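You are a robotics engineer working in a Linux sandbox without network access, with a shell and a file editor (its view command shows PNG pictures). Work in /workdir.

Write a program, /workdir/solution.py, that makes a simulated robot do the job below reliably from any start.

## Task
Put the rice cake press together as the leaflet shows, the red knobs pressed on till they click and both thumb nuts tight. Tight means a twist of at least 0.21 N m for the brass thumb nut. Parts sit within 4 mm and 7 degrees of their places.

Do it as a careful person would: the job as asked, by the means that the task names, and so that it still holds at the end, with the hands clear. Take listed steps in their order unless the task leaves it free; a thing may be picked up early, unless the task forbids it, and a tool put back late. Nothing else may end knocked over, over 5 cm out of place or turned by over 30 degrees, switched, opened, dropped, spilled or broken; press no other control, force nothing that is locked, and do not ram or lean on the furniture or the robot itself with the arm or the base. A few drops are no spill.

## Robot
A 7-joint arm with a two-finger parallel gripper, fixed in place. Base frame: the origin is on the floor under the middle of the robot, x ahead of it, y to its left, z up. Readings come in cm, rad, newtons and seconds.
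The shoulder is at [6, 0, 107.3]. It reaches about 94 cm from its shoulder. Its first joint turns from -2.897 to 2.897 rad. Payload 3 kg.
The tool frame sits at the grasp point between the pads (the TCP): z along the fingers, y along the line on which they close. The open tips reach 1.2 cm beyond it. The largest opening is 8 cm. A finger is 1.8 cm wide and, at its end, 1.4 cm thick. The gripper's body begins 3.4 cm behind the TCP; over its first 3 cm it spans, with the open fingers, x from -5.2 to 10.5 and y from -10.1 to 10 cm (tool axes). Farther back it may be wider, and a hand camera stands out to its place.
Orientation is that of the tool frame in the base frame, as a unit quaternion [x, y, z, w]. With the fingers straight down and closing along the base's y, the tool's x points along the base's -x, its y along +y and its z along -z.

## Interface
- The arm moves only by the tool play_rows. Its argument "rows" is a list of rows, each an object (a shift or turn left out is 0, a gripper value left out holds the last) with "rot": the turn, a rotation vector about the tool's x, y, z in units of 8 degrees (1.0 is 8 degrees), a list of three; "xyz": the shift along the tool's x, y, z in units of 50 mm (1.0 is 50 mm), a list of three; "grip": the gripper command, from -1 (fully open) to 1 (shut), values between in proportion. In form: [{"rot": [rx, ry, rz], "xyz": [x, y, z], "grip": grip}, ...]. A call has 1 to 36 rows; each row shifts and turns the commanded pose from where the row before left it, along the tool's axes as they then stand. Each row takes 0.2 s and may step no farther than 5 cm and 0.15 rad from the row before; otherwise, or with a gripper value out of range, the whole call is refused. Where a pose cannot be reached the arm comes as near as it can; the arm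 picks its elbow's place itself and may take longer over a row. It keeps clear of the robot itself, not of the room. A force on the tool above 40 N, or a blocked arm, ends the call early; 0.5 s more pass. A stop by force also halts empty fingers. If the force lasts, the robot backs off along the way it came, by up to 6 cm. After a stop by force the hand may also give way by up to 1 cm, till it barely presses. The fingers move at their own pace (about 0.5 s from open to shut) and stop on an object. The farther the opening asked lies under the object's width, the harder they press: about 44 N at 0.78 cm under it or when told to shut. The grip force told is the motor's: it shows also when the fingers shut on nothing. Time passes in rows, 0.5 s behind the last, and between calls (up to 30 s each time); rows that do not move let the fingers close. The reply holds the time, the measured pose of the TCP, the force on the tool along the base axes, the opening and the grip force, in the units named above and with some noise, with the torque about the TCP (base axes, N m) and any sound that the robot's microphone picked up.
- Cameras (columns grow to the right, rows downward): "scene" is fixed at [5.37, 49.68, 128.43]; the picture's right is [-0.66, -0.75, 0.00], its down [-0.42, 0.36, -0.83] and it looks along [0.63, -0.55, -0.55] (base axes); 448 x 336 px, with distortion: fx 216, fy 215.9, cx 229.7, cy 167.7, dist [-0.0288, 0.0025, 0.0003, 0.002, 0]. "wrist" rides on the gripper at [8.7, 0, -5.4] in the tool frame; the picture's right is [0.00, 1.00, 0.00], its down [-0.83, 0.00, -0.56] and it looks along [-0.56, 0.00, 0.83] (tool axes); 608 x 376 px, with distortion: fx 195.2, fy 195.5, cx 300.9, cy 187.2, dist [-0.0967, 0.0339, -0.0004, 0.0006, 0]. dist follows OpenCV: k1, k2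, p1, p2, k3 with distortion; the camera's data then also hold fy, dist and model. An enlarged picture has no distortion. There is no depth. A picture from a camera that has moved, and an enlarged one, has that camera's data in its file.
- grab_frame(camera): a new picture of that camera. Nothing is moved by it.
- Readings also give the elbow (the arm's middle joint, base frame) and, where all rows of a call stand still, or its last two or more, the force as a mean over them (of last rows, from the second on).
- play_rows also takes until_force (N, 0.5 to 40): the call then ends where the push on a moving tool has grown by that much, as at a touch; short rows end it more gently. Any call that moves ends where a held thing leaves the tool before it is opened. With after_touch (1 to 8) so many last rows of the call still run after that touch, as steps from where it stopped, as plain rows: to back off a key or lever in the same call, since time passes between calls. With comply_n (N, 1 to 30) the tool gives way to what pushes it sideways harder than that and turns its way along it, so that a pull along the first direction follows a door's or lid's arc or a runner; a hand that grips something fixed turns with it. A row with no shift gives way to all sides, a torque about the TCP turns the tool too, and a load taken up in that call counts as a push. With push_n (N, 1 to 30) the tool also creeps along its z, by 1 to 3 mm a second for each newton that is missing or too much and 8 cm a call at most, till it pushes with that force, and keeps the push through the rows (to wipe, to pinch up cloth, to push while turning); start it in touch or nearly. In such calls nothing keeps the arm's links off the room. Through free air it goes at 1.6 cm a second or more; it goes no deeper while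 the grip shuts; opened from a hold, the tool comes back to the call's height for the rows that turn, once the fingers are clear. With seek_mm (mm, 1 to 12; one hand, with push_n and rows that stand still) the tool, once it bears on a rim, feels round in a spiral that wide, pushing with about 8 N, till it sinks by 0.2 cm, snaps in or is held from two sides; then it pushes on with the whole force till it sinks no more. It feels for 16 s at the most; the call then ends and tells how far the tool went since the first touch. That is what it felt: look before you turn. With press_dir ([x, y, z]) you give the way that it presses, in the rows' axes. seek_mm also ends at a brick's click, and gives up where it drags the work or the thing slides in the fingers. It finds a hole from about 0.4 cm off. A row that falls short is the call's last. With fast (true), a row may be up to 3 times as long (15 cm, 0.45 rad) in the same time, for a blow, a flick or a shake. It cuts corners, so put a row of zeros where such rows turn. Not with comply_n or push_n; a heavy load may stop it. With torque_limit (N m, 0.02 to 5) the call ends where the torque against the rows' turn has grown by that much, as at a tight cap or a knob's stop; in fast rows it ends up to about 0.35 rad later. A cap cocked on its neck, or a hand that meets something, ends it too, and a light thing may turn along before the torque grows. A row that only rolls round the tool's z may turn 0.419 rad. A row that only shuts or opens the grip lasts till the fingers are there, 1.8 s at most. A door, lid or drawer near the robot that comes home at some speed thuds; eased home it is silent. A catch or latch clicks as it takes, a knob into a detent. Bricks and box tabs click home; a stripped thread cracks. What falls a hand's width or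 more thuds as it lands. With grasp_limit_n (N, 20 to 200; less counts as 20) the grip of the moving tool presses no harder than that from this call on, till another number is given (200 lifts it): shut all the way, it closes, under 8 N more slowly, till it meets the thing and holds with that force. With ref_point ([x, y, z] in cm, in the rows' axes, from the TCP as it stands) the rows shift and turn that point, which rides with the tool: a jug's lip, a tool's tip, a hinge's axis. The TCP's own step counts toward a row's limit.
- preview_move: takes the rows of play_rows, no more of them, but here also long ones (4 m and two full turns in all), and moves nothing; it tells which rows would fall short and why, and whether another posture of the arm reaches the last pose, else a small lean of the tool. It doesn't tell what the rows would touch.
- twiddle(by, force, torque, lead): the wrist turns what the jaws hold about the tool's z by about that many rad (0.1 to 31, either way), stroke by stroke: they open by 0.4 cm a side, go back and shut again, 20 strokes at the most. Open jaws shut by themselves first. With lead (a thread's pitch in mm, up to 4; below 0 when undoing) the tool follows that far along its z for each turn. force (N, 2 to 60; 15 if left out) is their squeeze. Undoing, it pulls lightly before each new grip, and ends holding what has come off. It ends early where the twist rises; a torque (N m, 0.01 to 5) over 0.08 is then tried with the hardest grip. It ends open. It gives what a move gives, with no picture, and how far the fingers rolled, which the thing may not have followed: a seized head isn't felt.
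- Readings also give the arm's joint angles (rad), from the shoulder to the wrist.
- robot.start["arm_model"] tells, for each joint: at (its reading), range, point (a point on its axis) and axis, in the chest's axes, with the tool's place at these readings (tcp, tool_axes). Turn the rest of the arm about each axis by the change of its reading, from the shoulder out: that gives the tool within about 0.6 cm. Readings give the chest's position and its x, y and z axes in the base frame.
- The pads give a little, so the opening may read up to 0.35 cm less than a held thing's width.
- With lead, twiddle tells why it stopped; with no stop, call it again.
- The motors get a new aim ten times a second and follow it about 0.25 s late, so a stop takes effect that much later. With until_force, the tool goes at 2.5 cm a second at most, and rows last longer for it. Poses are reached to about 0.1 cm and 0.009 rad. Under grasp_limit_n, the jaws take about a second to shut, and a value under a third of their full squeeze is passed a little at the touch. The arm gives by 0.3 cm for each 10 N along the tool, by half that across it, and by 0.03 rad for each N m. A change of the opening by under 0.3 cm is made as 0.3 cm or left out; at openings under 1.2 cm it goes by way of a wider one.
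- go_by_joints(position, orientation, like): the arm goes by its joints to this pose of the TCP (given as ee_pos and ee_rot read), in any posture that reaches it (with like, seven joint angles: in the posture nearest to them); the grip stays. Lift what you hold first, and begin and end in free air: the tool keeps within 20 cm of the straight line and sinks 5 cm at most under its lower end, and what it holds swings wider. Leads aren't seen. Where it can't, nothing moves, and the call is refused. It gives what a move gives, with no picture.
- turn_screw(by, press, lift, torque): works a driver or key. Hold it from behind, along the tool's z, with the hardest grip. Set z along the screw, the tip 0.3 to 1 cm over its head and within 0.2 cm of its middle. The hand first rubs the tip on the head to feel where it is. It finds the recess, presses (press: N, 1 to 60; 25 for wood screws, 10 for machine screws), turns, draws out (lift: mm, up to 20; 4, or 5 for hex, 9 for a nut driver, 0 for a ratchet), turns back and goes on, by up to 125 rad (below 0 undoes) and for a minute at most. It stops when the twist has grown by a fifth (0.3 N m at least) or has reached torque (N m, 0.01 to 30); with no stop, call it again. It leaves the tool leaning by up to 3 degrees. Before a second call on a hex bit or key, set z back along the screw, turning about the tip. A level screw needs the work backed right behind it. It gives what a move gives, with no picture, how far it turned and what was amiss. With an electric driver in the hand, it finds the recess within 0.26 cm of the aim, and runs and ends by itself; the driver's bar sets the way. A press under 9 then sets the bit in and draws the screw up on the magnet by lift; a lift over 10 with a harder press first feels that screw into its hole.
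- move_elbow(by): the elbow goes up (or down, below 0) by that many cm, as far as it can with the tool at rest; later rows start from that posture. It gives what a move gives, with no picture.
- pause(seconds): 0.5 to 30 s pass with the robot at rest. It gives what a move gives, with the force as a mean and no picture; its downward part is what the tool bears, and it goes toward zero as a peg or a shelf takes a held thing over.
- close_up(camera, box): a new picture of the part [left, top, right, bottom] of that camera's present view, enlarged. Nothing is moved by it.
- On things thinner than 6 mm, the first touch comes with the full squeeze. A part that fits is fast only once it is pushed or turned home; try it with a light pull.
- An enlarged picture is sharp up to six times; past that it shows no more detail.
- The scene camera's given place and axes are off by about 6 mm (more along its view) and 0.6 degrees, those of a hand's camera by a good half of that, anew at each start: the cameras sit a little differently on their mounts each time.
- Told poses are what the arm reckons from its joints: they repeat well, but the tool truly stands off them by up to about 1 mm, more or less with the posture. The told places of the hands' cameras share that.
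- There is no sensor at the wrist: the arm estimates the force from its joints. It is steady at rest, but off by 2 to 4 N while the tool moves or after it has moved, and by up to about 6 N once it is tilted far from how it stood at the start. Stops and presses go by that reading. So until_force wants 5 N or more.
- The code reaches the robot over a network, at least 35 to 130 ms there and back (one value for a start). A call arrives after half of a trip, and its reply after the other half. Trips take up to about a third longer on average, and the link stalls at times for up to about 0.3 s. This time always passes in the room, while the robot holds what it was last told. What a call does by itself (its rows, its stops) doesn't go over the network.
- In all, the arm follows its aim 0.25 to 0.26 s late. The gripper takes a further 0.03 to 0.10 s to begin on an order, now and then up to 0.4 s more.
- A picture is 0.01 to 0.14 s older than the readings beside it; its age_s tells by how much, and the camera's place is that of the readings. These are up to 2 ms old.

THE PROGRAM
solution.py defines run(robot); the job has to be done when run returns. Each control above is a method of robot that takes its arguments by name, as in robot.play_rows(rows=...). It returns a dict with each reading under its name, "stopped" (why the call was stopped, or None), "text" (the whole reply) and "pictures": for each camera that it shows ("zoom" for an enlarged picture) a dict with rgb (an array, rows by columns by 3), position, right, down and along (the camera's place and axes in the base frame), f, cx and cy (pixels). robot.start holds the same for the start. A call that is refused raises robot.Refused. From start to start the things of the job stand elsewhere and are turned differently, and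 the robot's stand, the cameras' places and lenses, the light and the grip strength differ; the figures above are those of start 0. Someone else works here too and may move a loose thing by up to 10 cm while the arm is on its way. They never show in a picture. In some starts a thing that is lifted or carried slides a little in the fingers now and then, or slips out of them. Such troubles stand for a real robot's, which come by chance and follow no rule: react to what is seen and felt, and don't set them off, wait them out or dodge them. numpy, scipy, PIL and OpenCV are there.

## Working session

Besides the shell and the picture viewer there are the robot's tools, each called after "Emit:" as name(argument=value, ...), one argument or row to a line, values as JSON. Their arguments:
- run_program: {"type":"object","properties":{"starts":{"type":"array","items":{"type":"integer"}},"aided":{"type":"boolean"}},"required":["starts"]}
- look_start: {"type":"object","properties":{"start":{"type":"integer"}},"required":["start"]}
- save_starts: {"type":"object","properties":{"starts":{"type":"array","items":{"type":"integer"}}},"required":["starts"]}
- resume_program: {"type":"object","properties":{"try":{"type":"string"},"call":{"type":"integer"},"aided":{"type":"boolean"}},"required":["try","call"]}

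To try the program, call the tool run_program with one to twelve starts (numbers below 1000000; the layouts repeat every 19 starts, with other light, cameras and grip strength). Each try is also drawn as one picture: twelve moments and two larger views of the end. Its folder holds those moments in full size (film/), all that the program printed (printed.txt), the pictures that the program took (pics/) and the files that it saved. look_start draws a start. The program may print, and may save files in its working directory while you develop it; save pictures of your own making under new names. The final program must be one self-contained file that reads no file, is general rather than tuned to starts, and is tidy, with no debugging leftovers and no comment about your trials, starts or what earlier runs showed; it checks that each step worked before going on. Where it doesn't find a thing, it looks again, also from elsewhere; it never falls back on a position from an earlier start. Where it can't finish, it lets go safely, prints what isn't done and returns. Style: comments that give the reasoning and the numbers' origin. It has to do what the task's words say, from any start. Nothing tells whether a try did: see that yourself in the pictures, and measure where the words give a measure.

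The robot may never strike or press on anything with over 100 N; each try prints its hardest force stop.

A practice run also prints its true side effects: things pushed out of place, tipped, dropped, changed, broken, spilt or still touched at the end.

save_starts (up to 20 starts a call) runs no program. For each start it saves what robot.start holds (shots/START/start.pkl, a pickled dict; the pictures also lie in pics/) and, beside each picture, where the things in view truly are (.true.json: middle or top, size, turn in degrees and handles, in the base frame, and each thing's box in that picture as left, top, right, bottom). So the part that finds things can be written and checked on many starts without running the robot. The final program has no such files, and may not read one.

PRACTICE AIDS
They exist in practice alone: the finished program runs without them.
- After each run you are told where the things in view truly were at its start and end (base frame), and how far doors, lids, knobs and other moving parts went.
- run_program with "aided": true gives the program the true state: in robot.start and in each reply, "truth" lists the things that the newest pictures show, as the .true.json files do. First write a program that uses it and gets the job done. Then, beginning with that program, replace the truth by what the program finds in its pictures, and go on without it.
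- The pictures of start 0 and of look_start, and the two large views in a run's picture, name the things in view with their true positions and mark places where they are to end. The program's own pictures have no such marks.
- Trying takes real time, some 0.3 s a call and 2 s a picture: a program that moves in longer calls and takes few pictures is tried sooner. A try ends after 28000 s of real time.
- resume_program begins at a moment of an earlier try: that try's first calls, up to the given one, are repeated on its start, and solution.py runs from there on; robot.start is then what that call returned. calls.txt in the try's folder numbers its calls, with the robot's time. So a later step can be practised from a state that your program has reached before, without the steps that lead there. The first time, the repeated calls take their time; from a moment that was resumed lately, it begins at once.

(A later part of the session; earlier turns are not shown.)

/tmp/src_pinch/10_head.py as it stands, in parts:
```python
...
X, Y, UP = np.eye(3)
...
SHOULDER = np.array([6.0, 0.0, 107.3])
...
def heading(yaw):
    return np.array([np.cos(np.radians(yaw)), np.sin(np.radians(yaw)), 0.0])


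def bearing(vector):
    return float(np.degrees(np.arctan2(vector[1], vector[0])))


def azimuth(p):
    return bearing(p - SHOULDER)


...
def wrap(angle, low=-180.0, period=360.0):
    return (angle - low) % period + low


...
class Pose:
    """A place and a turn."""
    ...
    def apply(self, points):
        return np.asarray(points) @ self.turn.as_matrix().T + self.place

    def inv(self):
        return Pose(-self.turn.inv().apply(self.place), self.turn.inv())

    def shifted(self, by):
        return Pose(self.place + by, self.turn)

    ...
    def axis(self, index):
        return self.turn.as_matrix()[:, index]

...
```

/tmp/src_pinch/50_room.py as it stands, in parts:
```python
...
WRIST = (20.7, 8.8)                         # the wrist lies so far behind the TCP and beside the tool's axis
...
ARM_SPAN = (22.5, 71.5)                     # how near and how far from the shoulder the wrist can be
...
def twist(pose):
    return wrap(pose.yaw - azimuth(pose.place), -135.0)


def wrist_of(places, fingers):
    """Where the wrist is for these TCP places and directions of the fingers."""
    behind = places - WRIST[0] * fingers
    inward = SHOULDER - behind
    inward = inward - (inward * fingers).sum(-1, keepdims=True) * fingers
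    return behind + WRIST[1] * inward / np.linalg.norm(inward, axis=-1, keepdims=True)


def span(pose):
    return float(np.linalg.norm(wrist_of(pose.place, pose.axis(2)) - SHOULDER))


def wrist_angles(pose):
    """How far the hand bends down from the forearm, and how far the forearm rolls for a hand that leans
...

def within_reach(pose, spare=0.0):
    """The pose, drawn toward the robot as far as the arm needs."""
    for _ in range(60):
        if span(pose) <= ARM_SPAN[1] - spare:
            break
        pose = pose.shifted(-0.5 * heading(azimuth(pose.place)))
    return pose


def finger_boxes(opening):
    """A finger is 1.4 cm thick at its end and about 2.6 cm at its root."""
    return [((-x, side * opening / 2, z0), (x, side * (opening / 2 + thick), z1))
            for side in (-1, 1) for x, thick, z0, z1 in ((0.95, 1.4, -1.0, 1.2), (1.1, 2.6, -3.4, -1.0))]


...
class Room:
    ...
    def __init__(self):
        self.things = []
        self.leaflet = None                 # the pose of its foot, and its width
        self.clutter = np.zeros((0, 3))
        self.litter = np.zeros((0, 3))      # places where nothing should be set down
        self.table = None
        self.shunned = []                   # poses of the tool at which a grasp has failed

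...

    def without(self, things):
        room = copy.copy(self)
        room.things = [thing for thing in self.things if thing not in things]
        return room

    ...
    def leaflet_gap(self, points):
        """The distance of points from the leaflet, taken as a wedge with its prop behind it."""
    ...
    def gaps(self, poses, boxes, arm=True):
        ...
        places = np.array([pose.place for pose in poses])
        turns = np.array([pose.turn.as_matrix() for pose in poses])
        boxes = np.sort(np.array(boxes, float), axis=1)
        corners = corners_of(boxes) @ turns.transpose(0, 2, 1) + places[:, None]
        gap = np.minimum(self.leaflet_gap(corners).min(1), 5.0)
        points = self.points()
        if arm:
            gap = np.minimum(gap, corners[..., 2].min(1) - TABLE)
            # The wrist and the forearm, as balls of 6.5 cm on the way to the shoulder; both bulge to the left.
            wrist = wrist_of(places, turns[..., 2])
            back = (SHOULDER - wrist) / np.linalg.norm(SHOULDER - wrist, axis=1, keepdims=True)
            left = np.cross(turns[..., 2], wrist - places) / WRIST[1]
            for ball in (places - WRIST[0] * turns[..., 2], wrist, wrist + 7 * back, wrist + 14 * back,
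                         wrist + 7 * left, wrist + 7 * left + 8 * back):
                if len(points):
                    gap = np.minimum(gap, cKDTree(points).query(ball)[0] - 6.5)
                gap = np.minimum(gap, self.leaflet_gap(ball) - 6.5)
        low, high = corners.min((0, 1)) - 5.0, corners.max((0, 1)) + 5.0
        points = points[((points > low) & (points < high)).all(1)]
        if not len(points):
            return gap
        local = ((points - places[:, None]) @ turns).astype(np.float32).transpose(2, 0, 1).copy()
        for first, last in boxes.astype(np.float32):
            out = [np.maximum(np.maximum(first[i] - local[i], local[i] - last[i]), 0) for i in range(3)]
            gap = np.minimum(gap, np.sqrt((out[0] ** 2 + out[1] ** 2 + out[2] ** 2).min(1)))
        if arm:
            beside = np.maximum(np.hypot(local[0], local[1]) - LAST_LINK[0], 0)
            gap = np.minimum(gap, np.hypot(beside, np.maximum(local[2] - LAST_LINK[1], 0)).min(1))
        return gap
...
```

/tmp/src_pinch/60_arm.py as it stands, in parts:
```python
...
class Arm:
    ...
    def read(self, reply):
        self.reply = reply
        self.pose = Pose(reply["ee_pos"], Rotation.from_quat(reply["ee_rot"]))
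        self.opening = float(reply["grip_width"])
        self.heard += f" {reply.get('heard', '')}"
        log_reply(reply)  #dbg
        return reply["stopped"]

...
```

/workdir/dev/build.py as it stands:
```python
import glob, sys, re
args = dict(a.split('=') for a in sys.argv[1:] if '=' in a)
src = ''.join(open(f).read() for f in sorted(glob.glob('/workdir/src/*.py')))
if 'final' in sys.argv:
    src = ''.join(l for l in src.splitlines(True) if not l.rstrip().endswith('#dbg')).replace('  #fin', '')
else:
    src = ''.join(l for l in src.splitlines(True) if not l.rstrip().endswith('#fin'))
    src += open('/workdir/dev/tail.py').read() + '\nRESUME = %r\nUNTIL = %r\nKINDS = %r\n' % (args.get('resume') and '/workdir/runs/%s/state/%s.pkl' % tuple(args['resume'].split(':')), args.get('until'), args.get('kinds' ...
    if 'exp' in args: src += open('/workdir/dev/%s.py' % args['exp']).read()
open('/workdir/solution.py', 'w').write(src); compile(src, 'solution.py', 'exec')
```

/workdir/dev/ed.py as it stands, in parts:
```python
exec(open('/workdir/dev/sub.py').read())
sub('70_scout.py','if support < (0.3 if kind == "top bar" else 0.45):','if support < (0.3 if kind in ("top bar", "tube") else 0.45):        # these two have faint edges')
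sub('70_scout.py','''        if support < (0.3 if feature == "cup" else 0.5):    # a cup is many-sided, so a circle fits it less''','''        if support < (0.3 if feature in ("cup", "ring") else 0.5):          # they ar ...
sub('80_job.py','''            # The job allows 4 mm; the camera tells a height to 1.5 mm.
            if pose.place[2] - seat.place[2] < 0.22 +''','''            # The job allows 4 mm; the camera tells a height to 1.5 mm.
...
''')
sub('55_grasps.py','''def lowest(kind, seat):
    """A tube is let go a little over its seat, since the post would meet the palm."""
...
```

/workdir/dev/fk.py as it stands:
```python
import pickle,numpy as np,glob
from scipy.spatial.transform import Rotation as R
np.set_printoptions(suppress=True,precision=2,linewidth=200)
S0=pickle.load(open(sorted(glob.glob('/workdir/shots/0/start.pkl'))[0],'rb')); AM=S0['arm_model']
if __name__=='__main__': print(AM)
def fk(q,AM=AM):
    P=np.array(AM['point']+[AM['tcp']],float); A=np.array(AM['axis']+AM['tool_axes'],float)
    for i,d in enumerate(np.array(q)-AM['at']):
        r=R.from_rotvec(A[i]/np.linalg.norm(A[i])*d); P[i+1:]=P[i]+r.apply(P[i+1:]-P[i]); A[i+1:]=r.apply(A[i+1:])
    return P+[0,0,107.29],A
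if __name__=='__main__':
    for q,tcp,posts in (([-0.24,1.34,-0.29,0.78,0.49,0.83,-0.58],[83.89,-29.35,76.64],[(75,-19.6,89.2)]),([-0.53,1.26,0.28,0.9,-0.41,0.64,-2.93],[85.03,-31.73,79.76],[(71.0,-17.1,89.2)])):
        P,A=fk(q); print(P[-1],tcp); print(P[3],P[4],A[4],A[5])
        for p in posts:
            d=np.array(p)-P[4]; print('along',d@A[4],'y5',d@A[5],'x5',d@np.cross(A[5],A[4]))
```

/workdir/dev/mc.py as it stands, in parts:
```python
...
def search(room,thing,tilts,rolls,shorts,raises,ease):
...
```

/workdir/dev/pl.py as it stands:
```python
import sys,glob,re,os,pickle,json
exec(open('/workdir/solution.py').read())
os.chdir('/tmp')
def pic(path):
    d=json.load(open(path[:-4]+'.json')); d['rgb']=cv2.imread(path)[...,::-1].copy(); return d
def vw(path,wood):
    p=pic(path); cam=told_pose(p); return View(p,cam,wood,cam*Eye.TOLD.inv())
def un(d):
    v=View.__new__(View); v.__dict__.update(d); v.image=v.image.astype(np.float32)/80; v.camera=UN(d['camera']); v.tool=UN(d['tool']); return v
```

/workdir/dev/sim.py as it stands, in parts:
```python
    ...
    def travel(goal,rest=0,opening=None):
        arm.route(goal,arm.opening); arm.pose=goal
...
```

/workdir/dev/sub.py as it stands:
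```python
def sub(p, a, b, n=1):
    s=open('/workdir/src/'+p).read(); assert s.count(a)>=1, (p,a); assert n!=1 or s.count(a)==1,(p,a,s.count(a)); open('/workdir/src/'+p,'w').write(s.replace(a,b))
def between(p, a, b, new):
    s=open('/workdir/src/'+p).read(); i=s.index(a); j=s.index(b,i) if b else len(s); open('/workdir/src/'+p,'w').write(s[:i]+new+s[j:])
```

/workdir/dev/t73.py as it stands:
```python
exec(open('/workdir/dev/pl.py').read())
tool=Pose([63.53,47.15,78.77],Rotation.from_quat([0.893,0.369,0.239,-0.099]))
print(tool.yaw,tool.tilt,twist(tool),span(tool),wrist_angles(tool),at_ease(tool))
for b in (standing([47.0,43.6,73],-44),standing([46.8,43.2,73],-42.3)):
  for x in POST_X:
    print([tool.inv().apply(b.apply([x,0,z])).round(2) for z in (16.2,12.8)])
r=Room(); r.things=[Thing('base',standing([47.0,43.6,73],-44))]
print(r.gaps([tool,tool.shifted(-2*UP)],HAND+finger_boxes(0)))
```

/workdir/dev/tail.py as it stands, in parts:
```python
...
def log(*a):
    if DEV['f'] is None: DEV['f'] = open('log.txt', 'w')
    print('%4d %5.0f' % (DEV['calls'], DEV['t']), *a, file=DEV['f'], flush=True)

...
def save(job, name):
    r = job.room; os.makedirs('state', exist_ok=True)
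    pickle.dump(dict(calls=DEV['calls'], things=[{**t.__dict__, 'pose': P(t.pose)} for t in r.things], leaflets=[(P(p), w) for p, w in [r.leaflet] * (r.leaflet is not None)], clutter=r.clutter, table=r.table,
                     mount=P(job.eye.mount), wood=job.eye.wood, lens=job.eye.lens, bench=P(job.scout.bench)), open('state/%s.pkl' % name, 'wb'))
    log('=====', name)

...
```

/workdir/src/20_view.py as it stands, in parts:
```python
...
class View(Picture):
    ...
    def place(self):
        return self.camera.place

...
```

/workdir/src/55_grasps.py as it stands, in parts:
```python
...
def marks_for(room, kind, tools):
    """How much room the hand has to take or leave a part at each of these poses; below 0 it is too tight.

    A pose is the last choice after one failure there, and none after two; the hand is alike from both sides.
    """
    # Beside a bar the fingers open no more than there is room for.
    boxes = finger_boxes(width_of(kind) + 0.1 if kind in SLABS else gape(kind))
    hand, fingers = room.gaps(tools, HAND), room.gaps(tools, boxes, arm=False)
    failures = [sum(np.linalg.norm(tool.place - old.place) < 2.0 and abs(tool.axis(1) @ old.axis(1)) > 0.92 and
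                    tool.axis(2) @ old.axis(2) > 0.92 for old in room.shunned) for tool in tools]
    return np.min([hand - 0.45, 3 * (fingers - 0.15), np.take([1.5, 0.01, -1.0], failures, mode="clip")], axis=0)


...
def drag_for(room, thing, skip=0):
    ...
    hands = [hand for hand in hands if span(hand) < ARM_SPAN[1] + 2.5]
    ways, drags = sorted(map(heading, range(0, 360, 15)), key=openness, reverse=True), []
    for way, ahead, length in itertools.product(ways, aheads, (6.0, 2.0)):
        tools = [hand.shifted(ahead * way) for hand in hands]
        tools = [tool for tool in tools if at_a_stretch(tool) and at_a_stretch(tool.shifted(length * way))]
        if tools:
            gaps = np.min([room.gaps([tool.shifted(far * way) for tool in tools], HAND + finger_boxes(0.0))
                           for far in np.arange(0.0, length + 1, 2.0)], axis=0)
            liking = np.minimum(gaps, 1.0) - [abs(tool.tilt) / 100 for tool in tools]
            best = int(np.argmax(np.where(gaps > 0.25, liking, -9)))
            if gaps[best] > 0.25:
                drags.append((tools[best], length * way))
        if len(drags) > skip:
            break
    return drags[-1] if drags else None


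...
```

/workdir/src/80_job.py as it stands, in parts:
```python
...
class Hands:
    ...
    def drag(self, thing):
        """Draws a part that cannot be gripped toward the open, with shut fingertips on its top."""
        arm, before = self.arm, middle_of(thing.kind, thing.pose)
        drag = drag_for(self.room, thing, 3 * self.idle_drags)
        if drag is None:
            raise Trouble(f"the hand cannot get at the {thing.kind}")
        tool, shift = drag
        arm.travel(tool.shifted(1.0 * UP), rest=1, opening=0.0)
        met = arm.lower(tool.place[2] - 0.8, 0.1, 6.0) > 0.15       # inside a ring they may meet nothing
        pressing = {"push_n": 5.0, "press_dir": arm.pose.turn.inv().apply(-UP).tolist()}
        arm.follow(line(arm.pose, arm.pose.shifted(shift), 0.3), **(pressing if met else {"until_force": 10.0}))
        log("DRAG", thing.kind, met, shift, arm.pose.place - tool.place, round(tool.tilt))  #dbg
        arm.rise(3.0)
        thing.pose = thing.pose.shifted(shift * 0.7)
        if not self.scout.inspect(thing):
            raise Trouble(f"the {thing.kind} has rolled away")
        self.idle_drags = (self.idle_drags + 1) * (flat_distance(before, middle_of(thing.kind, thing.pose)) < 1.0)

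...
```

```bash
cd /workdir; python3 dev/build.py; cat > dev/twr.py <<'E'
exec(open('/workdir/dev/pl.py').read())
sys.path.insert(0,'/workdir/dev')
from fk import fk
qs=[]
for lg in glob.glob('/workdir/runs/0[56]*/log.txt'):
    for l in open(lg):
        m=re.search(r' q \[(.*)\]',l)
        if m: qs.append(tuple(float(x) for x in m[1].split()))
qs=list(set(qs)); print(len(qs)); rng=np.random.default_rng(0); rows=[]
for i in rng.permutation(len(qs))[:9000]:
    q=qs[i]; Pq,A=fk(q); tool=Pose(Pq[-1],Rotation.from_matrix(A[7:].T))
    w=wrist_of(tool.place,tool.axis(2)); b,r=wrist_angles(tool)
    a=tool.inv().apply(w); t=tool.inv().apply(Pq[5])
    rows.append((b,r,twist(tool),wrap(bearing(t)-bearing(a)),span(tool),tool.place[2],q[4],q[2],np.hypot(*t[:2]),t[2]))
R=np.array(rows); np.save('/tmp/wr.npy',R); print(np.median(R[:,8:],0))
print('bend rows x twist columns: 5th/95th percentile of wrist swing about the fingers')
tw=[-120,-60,-20,20,70,110,150,175,220]
for lo,hi in ((-40,-10),(-10,0),(0,8),(8,16),(16,25),(25,40),(40,90)):
    s=''
    for a,b in zip(tw,tw[1:]):
        m=(R[:,0]>=lo)&(R[:,0]<hi)&(R[:,2]>=a)&(R[:,2]<b)&(np.abs(R[:,1])<10)
        s+='%16s'%('%d: %.0f/%.0f'%(m.sum(),*np.percentile(R[m,3],[5,95])) if m.sum()>1 else '-')
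    print('%4d'%lo,s)
E
python3 dev/twr.py
```

```text
7776
[  8.8 -20.7]
bend rows x twist columns: 5th/95th percentile of wrist swing about the fingers
 -40                -               -        3: 35/92               -               -               -      4: -88/-46     4: -118/-47
 -10        3: -11/16               -      14: -10/53        7: -31/5      3: -49/-23               -      3: -63/-24      5: -63/-15
   0         7: -2/31               -       6: -11/35        5: -12/0      46: -40/10               -               -               -
   8       32: -11/29      15: -10/35        2: 13/30       27: -16/9      90: -28/16        3: -22/3      53: -17/-6      4: -23/-11
  16         52: 0/33      168: -1/31      19: -20/20      28: -14/10     145: -24/12       15: -21/8      24: -17/-4      3: -29/-28
  25       96: -10/27      242: -9/30      115: -9/17     108: -16/13      480: -23/2       58: -24/7      23: -23/-3      45: -22/-9
  40       325: -5/17      534: -8/14      432: -7/10      504: -16/4     1159: -16/4      126: -18/6       29: -14/3      37: -18/-1
```

```bash
cd /workdir; cat dev/sim.py; python3 - <<'E'
exec(open('/workdir/dev/sub.py').read())
# near limit
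between('50_room.py','def within_reach','def finger_boxes','''def within_reach(pose, spare=0.0):
    """The pose, shifted toward the robot or away from it as far as the arm needs."""
    for _ in range(60):
        outward = (span(pose) < ARM_SPAN[0] + spare) - (span(pose) > ARM_SPAN[1] - spare)
        if not outward:
            break
        pose = pose.shifted(0.5 * outward * heading(azimuth(pose.place)))
    return pose


''')
# wrist swing
between('50_room.py','''            # The wrist and the forearm, as balls''','''        low, high = corners.min''','''            # The wrist and the forearm, as balls of 6.5 cm on the way to the shoulder; both bulge to the left.
            wrist, behind = wrist_of(places, turns[..., 2]), places - WRIST[0] * turns[..., 2]
            back = (SHOULDER - wrist) / np.linalg.norm(SHOULDER - wrist, axis=1, keepdims=True)
            left = np.cross(turns[..., 2], wrist - places) / WRIST[1]
            balls = [behind, wrist, wrist + 7 * back, wrist + 14 * back, wrist + 7 * left, wrist + 7 * left + 8 * back]
            # The wrist may swing round the hand, and far if the hand is in line with the forearm.
            swung = np.radians([[50.0 if wrist_angles(pose)[0] < 10 else 20.0] for pose in poses])
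            balls += [behind + np.cos(swung) * (wrist - behind) + np.sin(side * swung) * WRIST[1] * left
                      for side in (-1, 1)]
            if len(points):
                gap = np.minimum(gap, cKDTree(points).query(balls)[0].min(0) - 6.5)
            gap = np.minimum(gap, self.leaflet_gap(np.array(balls).reshape(-1, 3)).reshape(len(balls), -1).min(0) - 6.5)
''')
sub('50_room.py','''self.leaflet_gap(np.array(balls).reshape(-1, 3)).reshape(len(balls), -1).min(0) - 6.5)''','''self.leaflet_gap(np.array(balls)).min(0) - 6.5)''')
# failures
sub('50_room.py','''    def without(self, things):''','''    def failures(self, tool):
        """How often the hand has failed at about this pose; it is alike from both sides."""
        return sum(np.linalg.norm(tool.place - old.place) < 2.0 and abs(tool.axis(1) @ old.axis(1)) > 0.92 and
                   tool.axis(2) @ old.axis(2) > 0.92 for old in self.shunned)

    def without(self, things):''')
sub('50_room.py','poses of the tool at which a grasp has failed','poses of the tool at which a grasp or a drag has failed')
between('55_grasps.py','''    failures = [sum(''','''    return np.min([hand - 0.45''','''    failures = [room.failures(tool) for tool in tools]
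''')
sub('55_grasps.py','''A pose is the last choice after one failure there, and none after two; the hand is alike from both sides.''','''A pose is the last choice after one failure there, and none after two.''')
sub('55_grasps.py','''- [abs(tool.tilt) / 100 for tool in tools]
            best = int(np.argmax(np.where(gaps > 0.25, liking, -9)))''','''- [abs(tool.tilt) / 100 + room.failures(tool) for tool in tools]
            best = int(np.argmax(np.where(gaps > 0.25, liking, -np.inf)))''')
sub('80_job.py','''        tool, shift = drag
        arm.travel(tool.shifted(1.0 * UP), rest=1, opening=0.0)
''','''        tool, shift = drag
        self.room.shunned.append(tool)      # until the hand has got there
        arm.travel(tool.shifted(1.0 * UP), rest=1, opening=0.0)
        self.room.shunned.pop()
''')
E
python3 dev/build.py; python3 dev/t73.py | tail -1
```

```text
from lib import *
import lib
OUT=[]
def lg(*a):
    if a[0] in ('EARLY','ASIDE for'): OUT.append(a[0].split()[0]+':'+str(a[1]))
    if a[0]=='travel': FL.append(a[-1])
lib.log=lg; lib.log_reply=lambda r:None; FL=[]
def mkjob(st):
    job=Job.__new__(Job); r=job.room=Room()
    for t in st['things']:
        th=Thing(t['kind'],None); th.__dict__.update(t); th.pose=UN(t['pose']); r.things.append(th)
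    r.leaflet=(UN(st['leaflets'][0][0]),st['leaflets'][0][1]); r.clutter=st['clutter']; r.table=st['table']
    arm=job.arm=Arm.__new__(Arm); arm.room=r; arm.load=None; arm.opening=8; arm.pose=Pose(at_height(UN(st['bench']).place,105),hand_down(azimuth(UN(st['bench']).place)+45)); arm.heard=''; arm.reply={'joint angles':[0]*7}
    def travel(goal,rest=0,opening=None):
        arm.route(goal,arm.opening); arm.pose=goal
    arm.travel=travel; arm.lower=lambda z,*a,**k:setattr(arm,"pose",Pose(at_height(arm.pose.place,z),arm.pose.turn)) or 0; arm.grip=lambda o:setattr(arm,'opening',o)
    arm.rise=lambda by,step=1:setattr(arm,'pose',arm.pose.shifted(by*UP))
    sc=job.scout=Scout(None,arm,None,r); sc.bench=UN(st['bench']); sc.base=r.things[0]
    h=job.hands=Hands(arm,None,sc); h.check_hold=lambda:None
    def take(thing,choose):
        g=choose(); thing.pose=standing(thing.pose.place,g.yaw); arm.pose=g; arm.load=thing; arm.hold=g.inv()*thing.pose; arm.opening=width_of(thing.kind)
        if abs(g.tilt)>20 or span(g)>70.5 or not at_ease(g): OUT.append('(%s t%d s%.1f tw%d h%.1f o%.1f)'%(thing.kind,round(g.tilt),span(g),twist(g),g.place[2]-tips_under(g.tilt)-73,flat_distance(g.place,thing.pose.place)))
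        arm.rise(2)
    h.take=take
    return job
def sim(st):
    job=mkjob(st); arm=job.arm
    for k in STEPS:
        for x in STEPS[k][0]:
            try:
                job.fetch_early(); job.fetch(k,x)
                tool,mark=best_pose(job.room.without([arm.load]),k,lowest(k,job.seat(k,x)),arm.hold,twist(arm.pose))
                if mark<.1: OUT.append('[seat %s %.2f]'%(k,mark))
                if tool is None: raise Trouble('seat out of reach')
                arm.load.pose=job.seat(k,x); arm.load.fitted=True; arm.load=None; arm.pose=tool.shifted(3*UP)
            except Trouble as e:
                OUT.append('FAIL %s %s: %s %s'%(k,x,e,[(t.pose.place[:2].round(1),round(flat_distance(t.pose.place,SHOULDER),1)) for t in job.room.loose(k)])); return job
    return job
if __name__=='__main__':
    for s in map(int,sys.argv[1:]):
        t0=time.time(); sim(pickle.load(open(f'/workdir/states/{s}.pkl','rb'))); print(s,' '.join(OUT),'%ds'%(time.time()-t0),flush=True); OUT.clear()
[-1.93 -3.67]
```

```bash
cd /workdir; ls; wc -l src/*; ls dev; cat src/10_head.py src/20_view.py
```

```text
dev
final_v11.py
final_v12.py
pics
runs
shots
solution.py
src
src_bak1
src_bak10
src_bak11
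src_bak12
src_bak2
src_bak3
src_bak4
src_bak5
src_bak6
src_bak7
src_bak8
src_bak9
start0
states
v
   171 src/10_head.py
   207 src/20_view.py
   223 src/40_fit.py
   148 src/45_find.py
   185 src/47_fallen.py
   212 src/50_room.py
   241 src/55_grasps.py
   247 src/60_arm.py
   323 src/70_scout.py
   652 src/80_job.py
  2609 total
base.py
build.py
c1.py
c2.py
c3.py
d1.py
d2.py
d3.py
d4.py
d5.py
d6.py
dl.py
e1.py
e10.py
e11.py
e2.py
e3.py
e4.py
e5.py
e6.py
e7.py
e8.py
e9.py
ed.py
exp_settle.py
exp_survey.py
ext.py
eye13.npy
fk.py
geo.py
geo2.py
geo3.py
lg.sh
lib.py
lint.py
m1.py
mc.py
mkstate.py
mont.py
montage0.py
ov.py
pl.py
sim.py
st.py
sub.py
t1.py
t10.py
t11.py
t12.py
t13.py
t14.py
t15.py
t16.py
t17.py
t2.py
t3.py
t3b.py
t4.py
t49.py
t49b.py
t5.py
t54.py
t6.py
t65.py
t7.py
t73.py
t77.py
t8.py
t9.py
tail.py
tclip.py
tcup.py
tfar.py
th.py
th2.py
truth.py
twr.py
"""Puts the rice cake press together as its leaflet shows.

Lengths are in cm, angles in degrees unless said otherwise, places in the base frame. The parts'
sizes were measured in enlarged pictures; where the parts lie is always found by looking.
"""
import copy
import functools
import itertools

import cv2
import numpy as np
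from scipy import ndimage
from scipy.optimize import least_squares
from scipy.spatial import cKDTree
from scipy.spatial.transform import Rotation

X, Y, UP = np.eye(3)
TABLE = 73.0                                # height of the work table's top
SHOULDER = np.array([6.0, 0.0, 107.3])

# A part's own frame has its origin in the middle of its underside, z up and x along a bar.
POST_X = (-15.2, 15.2)
POSTS = np.outer(POST_X, X)
CUP_X = (-10.2, -3.4, 3.4, 10.2)
# flat parts: length, width, thickness, holes as (place along the bar, radius)
SLABS = {
    "base": (35.0, 8.5, 1.3, []),
    "plate": (33.6, 6.0, 1.0, [(x, 0.465) for x in POST_X] + [(x, 2.447) for x in CUP_X]),
    "press bar": (33.6, 3.2, 1.2, [(x, 0.88) for x in POST_X] + [(x, 0.49) for x in CUP_X]),
    "top bar": (33.6, 2.4, 1.2, [(x, 0.475) for x in POST_X]),
    "holder": (10.0, 4.0, 1.2, []),
}
# round parts: their steps from the foot up, as (radius, height of the step's top)
TURNED = {
    "ring": [(2.39, 2.4)],
    "tamper": [(2.12, 1.6), (0.9, 5.0), (0.4, 7.4)],
    "tube": [(0.8, 10.5)],
    "knob": [(1.09, 1.9)],
    "nut": [(0.8, 0.6), (1.43, 1.6)],
    "post": [(0.4, 16.2)],                  # measured from the base's underside
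    "peg": [(0.4, 4.0)],                    # a tube stands on each of the holder's two, 6 cm apart
}
# the same in section: (radius, height) of the corners, anticlockwise round the material
SECTIONS = {
    "ring": [(2.19, 0.0), (2.39, 0.0), (2.39, 2.4), (2.19, 2.4)],
    "tamper": [(0.0, 0.0), (1.92, 0.0), (2.12, 0.2), (2.12, 1.6), (0.9, 1.6), (0.9, 5.0), (0.4, 5.0), (0.4, 7.15),
               (0.2, 7.4), (0.0, 7.4)],
    "tube": [(0.46, 0.0), (0.8, 0.0), (0.8, 10.5), (0.46, 10.5)],
    "knob": [(0.4, 0.0), (1.09, 0.0), (1.09, 1.55), (0.99, 1.8), (0.74, 1.9), (0.0, 1.9), (0.0, 1.2), (0.4, 1.2)],
    "nut": [(0.4, 0.0), (0.8, 0.0), (0.8, 0.6), (1.43, 0.6), (1.43, 1.6), (0.4, 1.6)],
}
REVERSIBLE = ("ring", "tube", *SLABS)       # these are the same either way up
# where each part is taken: the height of the fingertips over its foot
TIPS = {"plate": 0.25, "press bar": 0.25, "top bar": 0.25, "knob": 0.3, "nut": 0.45,
        "ring": 1.2,                        # the tips stay over the plate, which is 1 cm thick
        "tamper": 3.35,                     # by the shaft, with the pin's tip clear of the palm
        "tube": 8.0}                        # near its top, since the post will stand out of it
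# The leaflet's steps: the part, its places along the base, and the heights of its foot over the
# table at which it meets what it goes onto and at which it is home. At 14 cm a post's thread ends
# in the shoulder of its shank.
STEPS = {
    "plate": ((0.0,), (16.2, 14.0), 1.3),
    "ring": (CUP_X, (2.3,), 1.3),
    "tamper": (CUP_X, (3.7,), 1.3),
    "tube": (POST_X, (16.2, 14.0), 2.3),
    "press bar": ((0.0,), (16.2, 12.8, 8.7), 6.3),
    "knob": (CUP_X, (8.7,), 7.5),
    "top bar": ((0.0,), (16.2, 14.0), 12.8),
    "nut": (POST_X, (16.2,), 14.0),
}


def heading(yaw):
    return np.array([np.cos(np.radians(yaw)), np.sin(np.radians(yaw)), 0.0])


def bearing(vector):
    return float(np.degrees(np.arctan2(vector[1], vector[0])))


def azimuth(p):
    return bearing(p - SHOULDER)


def about_z(yaw):
    return Rotation.from_rotvec(np.multiply.outer(np.radians(yaw), UP))


def wrap(angle, low=-180.0, period=360.0):
    return (angle - low) % period + low


def at_height(p, z):
    return np.array([p[0], p[1], z], float)


def flat_distance(a, b):
    return float(np.hypot(a[0] - b[0], a[1] - b[1]))


def height_of(kind):
    return SLABS[kind][2] if kind in SLABS else TURNED[kind][-1][1]


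def width_of(kind, tips=None):
    """How wide a part is for fingers that reach down to `tips` over its foot."""
    if kind in SLABS:
        return SLABS[kind][1]
    return 2 * max(radius for radius, top in TURNED[kind] if top > (TIPS[kind] if tips is None else tips))


def hand_down(yaw, tilt=0.0):
    """Fingers down. The camera looks toward `yaw`; `tilt` swings the fingertips that way."""
    return about_z(yaw) * Rotation.from_rotvec(np.multiply.outer(np.radians(180.0 - tilt), [0.0, 1.0, 0.0]))


class Pose:
    """A place and a turn."""

    def __init__(self, place=(0.0, 0.0, 0.0), turn=Rotation.identity()):
        self.place = np.array(place, float)
        self.turn = turn

    def __mul__(self, other):
        return Pose(self.apply(other.place), self.turn * other.turn)

    def apply(self, points):
        return np.asarray(points) @ self.turn.as_matrix().T + self.place

    def inv(self):
        return Pose(-self.turn.inv().apply(self.place), self.turn.inv())

    def shifted(self, by):
        return Pose(self.place + by, self.turn)

    def nudged(self, twist):
        """Shifted and turned in its own axes by six numbers (cm and rad)."""
        return self * Pose(twist[:3], Rotation.from_rotvec(twist[3:]))

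    def axis(self, index):
        return self.turn.as_matrix()[:, index]

    @property
    def yaw(self):
        """Read off the y axis, which stays level when the hand tilts."""
        return wrap(bearing(self.axis(1)) - 90.0)

    @property
    def tilt(self):
        return float(np.degrees(np.arcsin(self.axis(2) @ heading(self.yaw))))


def standing(place, yaw=0.0):
    return Pose(place, about_z(yaw))


def leaning(angle):
    return Pose(turn=Rotation.from_rotvec(angle * Y, degrees=True))


def middle_of(kind, pose):
    return pose.apply(height_of(kind) / 2 * UP)


def turned_over(kind, pose):
    return pose * leaning(180.0).shifted(height_of(kind) * UP)


def spun(pose, y):
    """The pose, turned about its own z until its y lies as nearly as it can along `y`."""
    return pose * standing(np.zeros(3), bearing(pose.turn.inv().apply(y)) - 90.0)


# ---------------------------------------------------------------- pictures

# Colour mixes that are zero on the table's wood in light or shade, once a picture is divided by
# the wood's colour. Being linear, they keep an edge where it is under blur.
WHITE = np.array([-1.0, 0.0, 1.0], np.float32)
GREEN = np.array([-1.0, 1.0, 0.0], np.float32)
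RED = -GREEN
YELLOW = np.array([0.5, 0.5, -1.0], np.float32)
BRIGHT = np.array([1.0, 1.0, 1.0], np.float32) / 3
ANY = np.zeros(3, np.float32)               # stands for a change of any colour, either way
COLOURS = {"base": "pale", "plate": "green", "ring": "pale", "tamper": "pale", "tube": "pale", "press bar": "yellow",
           "knob": "red", "top bar": "brown", "nut": "yellow", "holder": "brown"}
PALM_EDGE = (2.6, 0.0, -3.2)                # in the tool frame, with 2 mm to spare


def sample(image, pixels):
    pixels = np.clip(pixels, -9, 9999).astype(np.float32)
    return cv2.remap(image, pixels[..., 0], pixels[..., 1], cv2.INTER_LINEAR, borderMode=cv2.BORDER_REPLICATE)


def told_pose(picture):
    axes = np.stack([picture[name] for name in ("right", "down", "along")], 1)
    return Pose(picture["position"], Rotation.from_matrix(axes))


def wood_colour(rgb):
    """The table's colour in a picture: the commonest brown."""
    px = cv2.blur(np.asarray(rgb, np.float32), (3, 3))[::3, ::3].reshape(-1, 3) + 1.0
    hue = np.log(px[:, :2] / px[:, 1:])
    brown = (hue[:, 0] > 0.12) & (hue[:, 0] < 0.6) & (hue[:, 1] > 0.22) & (hue[:, 1] < 0.85) & (px[:, 1] > 40)
    if brown.sum() < 200:
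        return np.array([160.0, 120.0, 76.0], np.float32)
    px, hue = px[brown], hue[brown]
    middle = np.median(hue, axis=0)
    for _ in range(4):
        near = np.linalg.norm(hue - middle, axis=1) < 0.06
        if near.any():
            middle = hue[near].mean(axis=0)
    return np.median(px[near] if near.any() else px, axis=0).astype(np.float32)


def scaled(rgb, wood):
    """A picture divided by the table's colour. Where the table is so bright that its red is cut off,
    it would turn pale yellow; so there its green and blue are cut off alike."""
    rgb = np.asarray(rgb, np.float32)
    image = rgb / wood
    (red, green, blue), cut = np.moveaxis(image, -1, 0), rgb > [249, 249, 225]
    burnt = cut[..., 0] & ~cut[..., 2] & (green > red) & (blue > 0.85 * green) & (cut[..., 1] | (blue < 1.15 * green))
    if burnt.mean() > 0.1:
        image[burnt] = red[burnt, None]
    return image


def exposure(image):
    """How bright the table comes out in this picture, since the camera sets its own exposure."""
    px = image[::4, ::4].reshape(-1, 3)
    bright = px @ BRIGHT
    table = np.ptp(px, axis=1) < 0.12 * bright
    return float(np.clip(np.percentile(bright[table], 60), 0.6, 1.4)) if table.mean() > 0.1 else 1.0


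class Picture:
    """An `image` that is scaled by the table's colour."""

    @property
    def bright(self):
        return self.image @ BRIGHT

    def hue(self, mix):
        """How much of a colour each place has, whatever its light."""
        return (self.image @ mix) / (self.bright + 0.1)

    def neutral(self):
        """White plastic, paper and bare steel."""
        return (self.hue(WHITE) > 0.24) & (np.abs(self.hue(GREEN) - 0.15) < 0.2)

    def brassy(self):
        """Yellow paint and brass, which glints greenish pale."""
        green = self.hue(GREEN)
        return (self.hue(YELLOW) + 1.5 * green > 0.25) & (green < 0.35) & (self.hue(WHITE) < 0.15)

    def coloured(self, colour):
        """Where the picture has one of the parts' `COLOURS`."""
        if colour == "brown":               # a little redder than the table, so it is given by degrees
            return np.clip(self.hue(RED) / 0.12, 0, 1) * ~self.coloured("red")
        if colour in ("red", "green"):
            return self.hue(RED) > 0.6 if colour == "red" else self.hue(GREEN) > 0.45
        return self.brassy() if colour == "yellow" else self.neutral()


class View(Picture):
    """A picture with the pose of its camera (right, down, along)."""

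    def __init__(self, picture, camera, wood, tool=None):
        self.image = scaled(picture["rgb"], wood)
        self.image /= exposure(self.image)
        self.camera = camera
        self.tool = tool                    # where the hand stood, if the camera rides on it
        self.focal = np.array([picture["f"], picture.get("fy", picture["f"])], float)
        self.centre = np.array([picture["cx"], picture["cy"]], float)
        self.dist = picture.get("dist")

    @property
    def place(self):
        return self.camera.place

    def slopes(self, points):
        d = (points - self.place) @ self.camera.turn.as_matrix()
        return d[..., :2] / np.maximum(d[..., 2:], 1e-3)

    def project(self, points):
        s = self.slopes(points)
        if self.dist is not None:
            s = np.clip(s, -5.0, 5.0)
            k1, k2, p1, p2, _ = self.dist
            x, y = s[..., 0], s[..., 1]
            r2 = x * x + y * y
            k = 1 + k1 * r2 + k2 * r2 * r2
            s = np.stack([x * k + 2 * p1 * x * y + p2 * (r2 + 2 * x * x),
                          y * k + 2 * p2 * x * y + p1 * (r2 + 2 * y * y)], -1)
        return self.centre + self.focal * s

    def grain(self, points):
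        """The size of a pixel at these points."""
        return ((points - self.place) @ self.camera.axis(2)) / self.focal[0]

    def holds(self, points, margin=2.0):
        """Which points lie within the picture's frame, and short of the palm, which fills its lower end."""
        uv, slopes = self.project(points), self.slopes(points)
        size = np.array(self.image.shape[1::-1])
        palm = np.inf if self.tool is None else self.slopes(self.tool.apply(PALM_EDGE))[1]
        return ((uv > margin) & (uv < size - 1 - margin) & (np.abs(slopes) < 2.0)).all(-1) & (slopes[..., 1] < palm)

    def shows(self, points):
        """Which points lie in the picture and above the part of it that the fingers take up."""
        seen = self.holds(points)
        return seen if self.tool is None else seen & (self.slopes(points)[..., 1] < 0.24)

    def colours(self, points):
        """The picture's colours at a two-dimensional array of points."""
        return sample(self.image, self.project(points))


class Plan(Picture):
    """A level plane as seen from straight above, each place from the view most nearly over it."""

    def __init__(self, views, middle, z, half, step):
        self.step = step
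        self.corner = at_height(middle, z) - [half, half, 0.0]
        ticks = np.arange(0.0, 2 * half + step / 2, step, dtype=np.float32)
        self.points = self.corner + np.stack([*np.meshgrid(ticks, ticks), np.zeros((len(ticks),) * 2)], -1)
        self.image = np.ones(self.points.shape, np.float32)
        self.slant = np.full(self.points.shape[:2], np.inf)
        for view in views:
            slant = np.linalg.norm(self.points[..., :2] - view.place[:2], axis=-1) / (view.place[2] - z)
            better = view.shows(self.points) & (slant < self.slant)
            self.image[better] = view.colours(self.points)[better]
            self.slant[better] = slant[better]
        self.seen = np.isfinite(self.slant)

    def point(self, col, row):
        return self.corner + [col * self.step, row * self.step, 0.0]

    def sample(self, field, points):
        cells = (np.asarray(points)[..., :2] - self.corner[:2]) / self.step
        return ndimage.map_coordinates(field.astype(np.float32), [cells[..., 1], cells[..., 0]], order=1)

    def kernel(self, inner, outer):
        n = int(outer / self.step) + 1
        r = np.hypot(*np.mgrid[-n:n + 1, -n:n + 1]) * self.step
        return ((r >= inner) & (r <= outer)).astype(np.uint8)

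    def around(self, field, inner, outer):
        """The mean of a field over a ring about each place."""
        kernel = self.kernel(inner, outer).astype(np.float32)
        return cv2.filter2D(field.astype(np.float32), -1, kernel / kernel.sum())

    def opened(self, mask, radius):
        return cv2.morphologyEx(mask.astype(np.uint8), cv2.MORPH_OPEN, self.kernel(0, radius))

    def closed(self, mask, radius):
        return cv2.morphologyEx(mask.astype(np.uint8), cv2.MORPH_CLOSE, self.kernel(0, radius))

    def peaks(self, score, least, apart):
        """Places and scores of the local maxima; a flat top counts by its middle."""
        score = np.where(self.seen, score, 0).astype(np.float32)
        size = 2 * int(apart / self.step) + 1
        top = (score > least) & (score > cv2.dilate(score, np.ones((size, size), np.uint8)) - 0.02)
        count, labels, _, middles = cv2.connectedComponentsWithStats(top.astype(np.uint8))
        found = sorted(((float(score[labels == i].max()), *middles[i]) for i in range(1, count)), reverse=True)
        kept = []
        for value, col, row in found:
            if all(flat_distance(self.point(col, row), p) > apart for p, _ in kept):
                kept.append((self.point(col, row), value))
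        return kept

    def patches(self, mask):
        """Middle, yaw, length, width and area of each patch of a mask."""
        for outline in cv2.findContours(mask.astype(np.uint8), cv2.RETR_EXTERNAL, cv2.CHAIN_APPROX_SIMPLE)[0]:
            (col, row), (a, b), yaw = cv2.minAreaRect(outline)
            yield (self.point(col, row), yaw if a > b else yaw + 90, (max(a, b) + 1) * self.step,
                   (min(a, b) + 1) * self.step, cv2.contourArea(outline) * self.step ** 2)

    def wood(self):
        return self.seen & (np.abs(self.hue(WHITE)) < 0.22) & (np.abs(self.hue(GREEN)) < 0.22)
```

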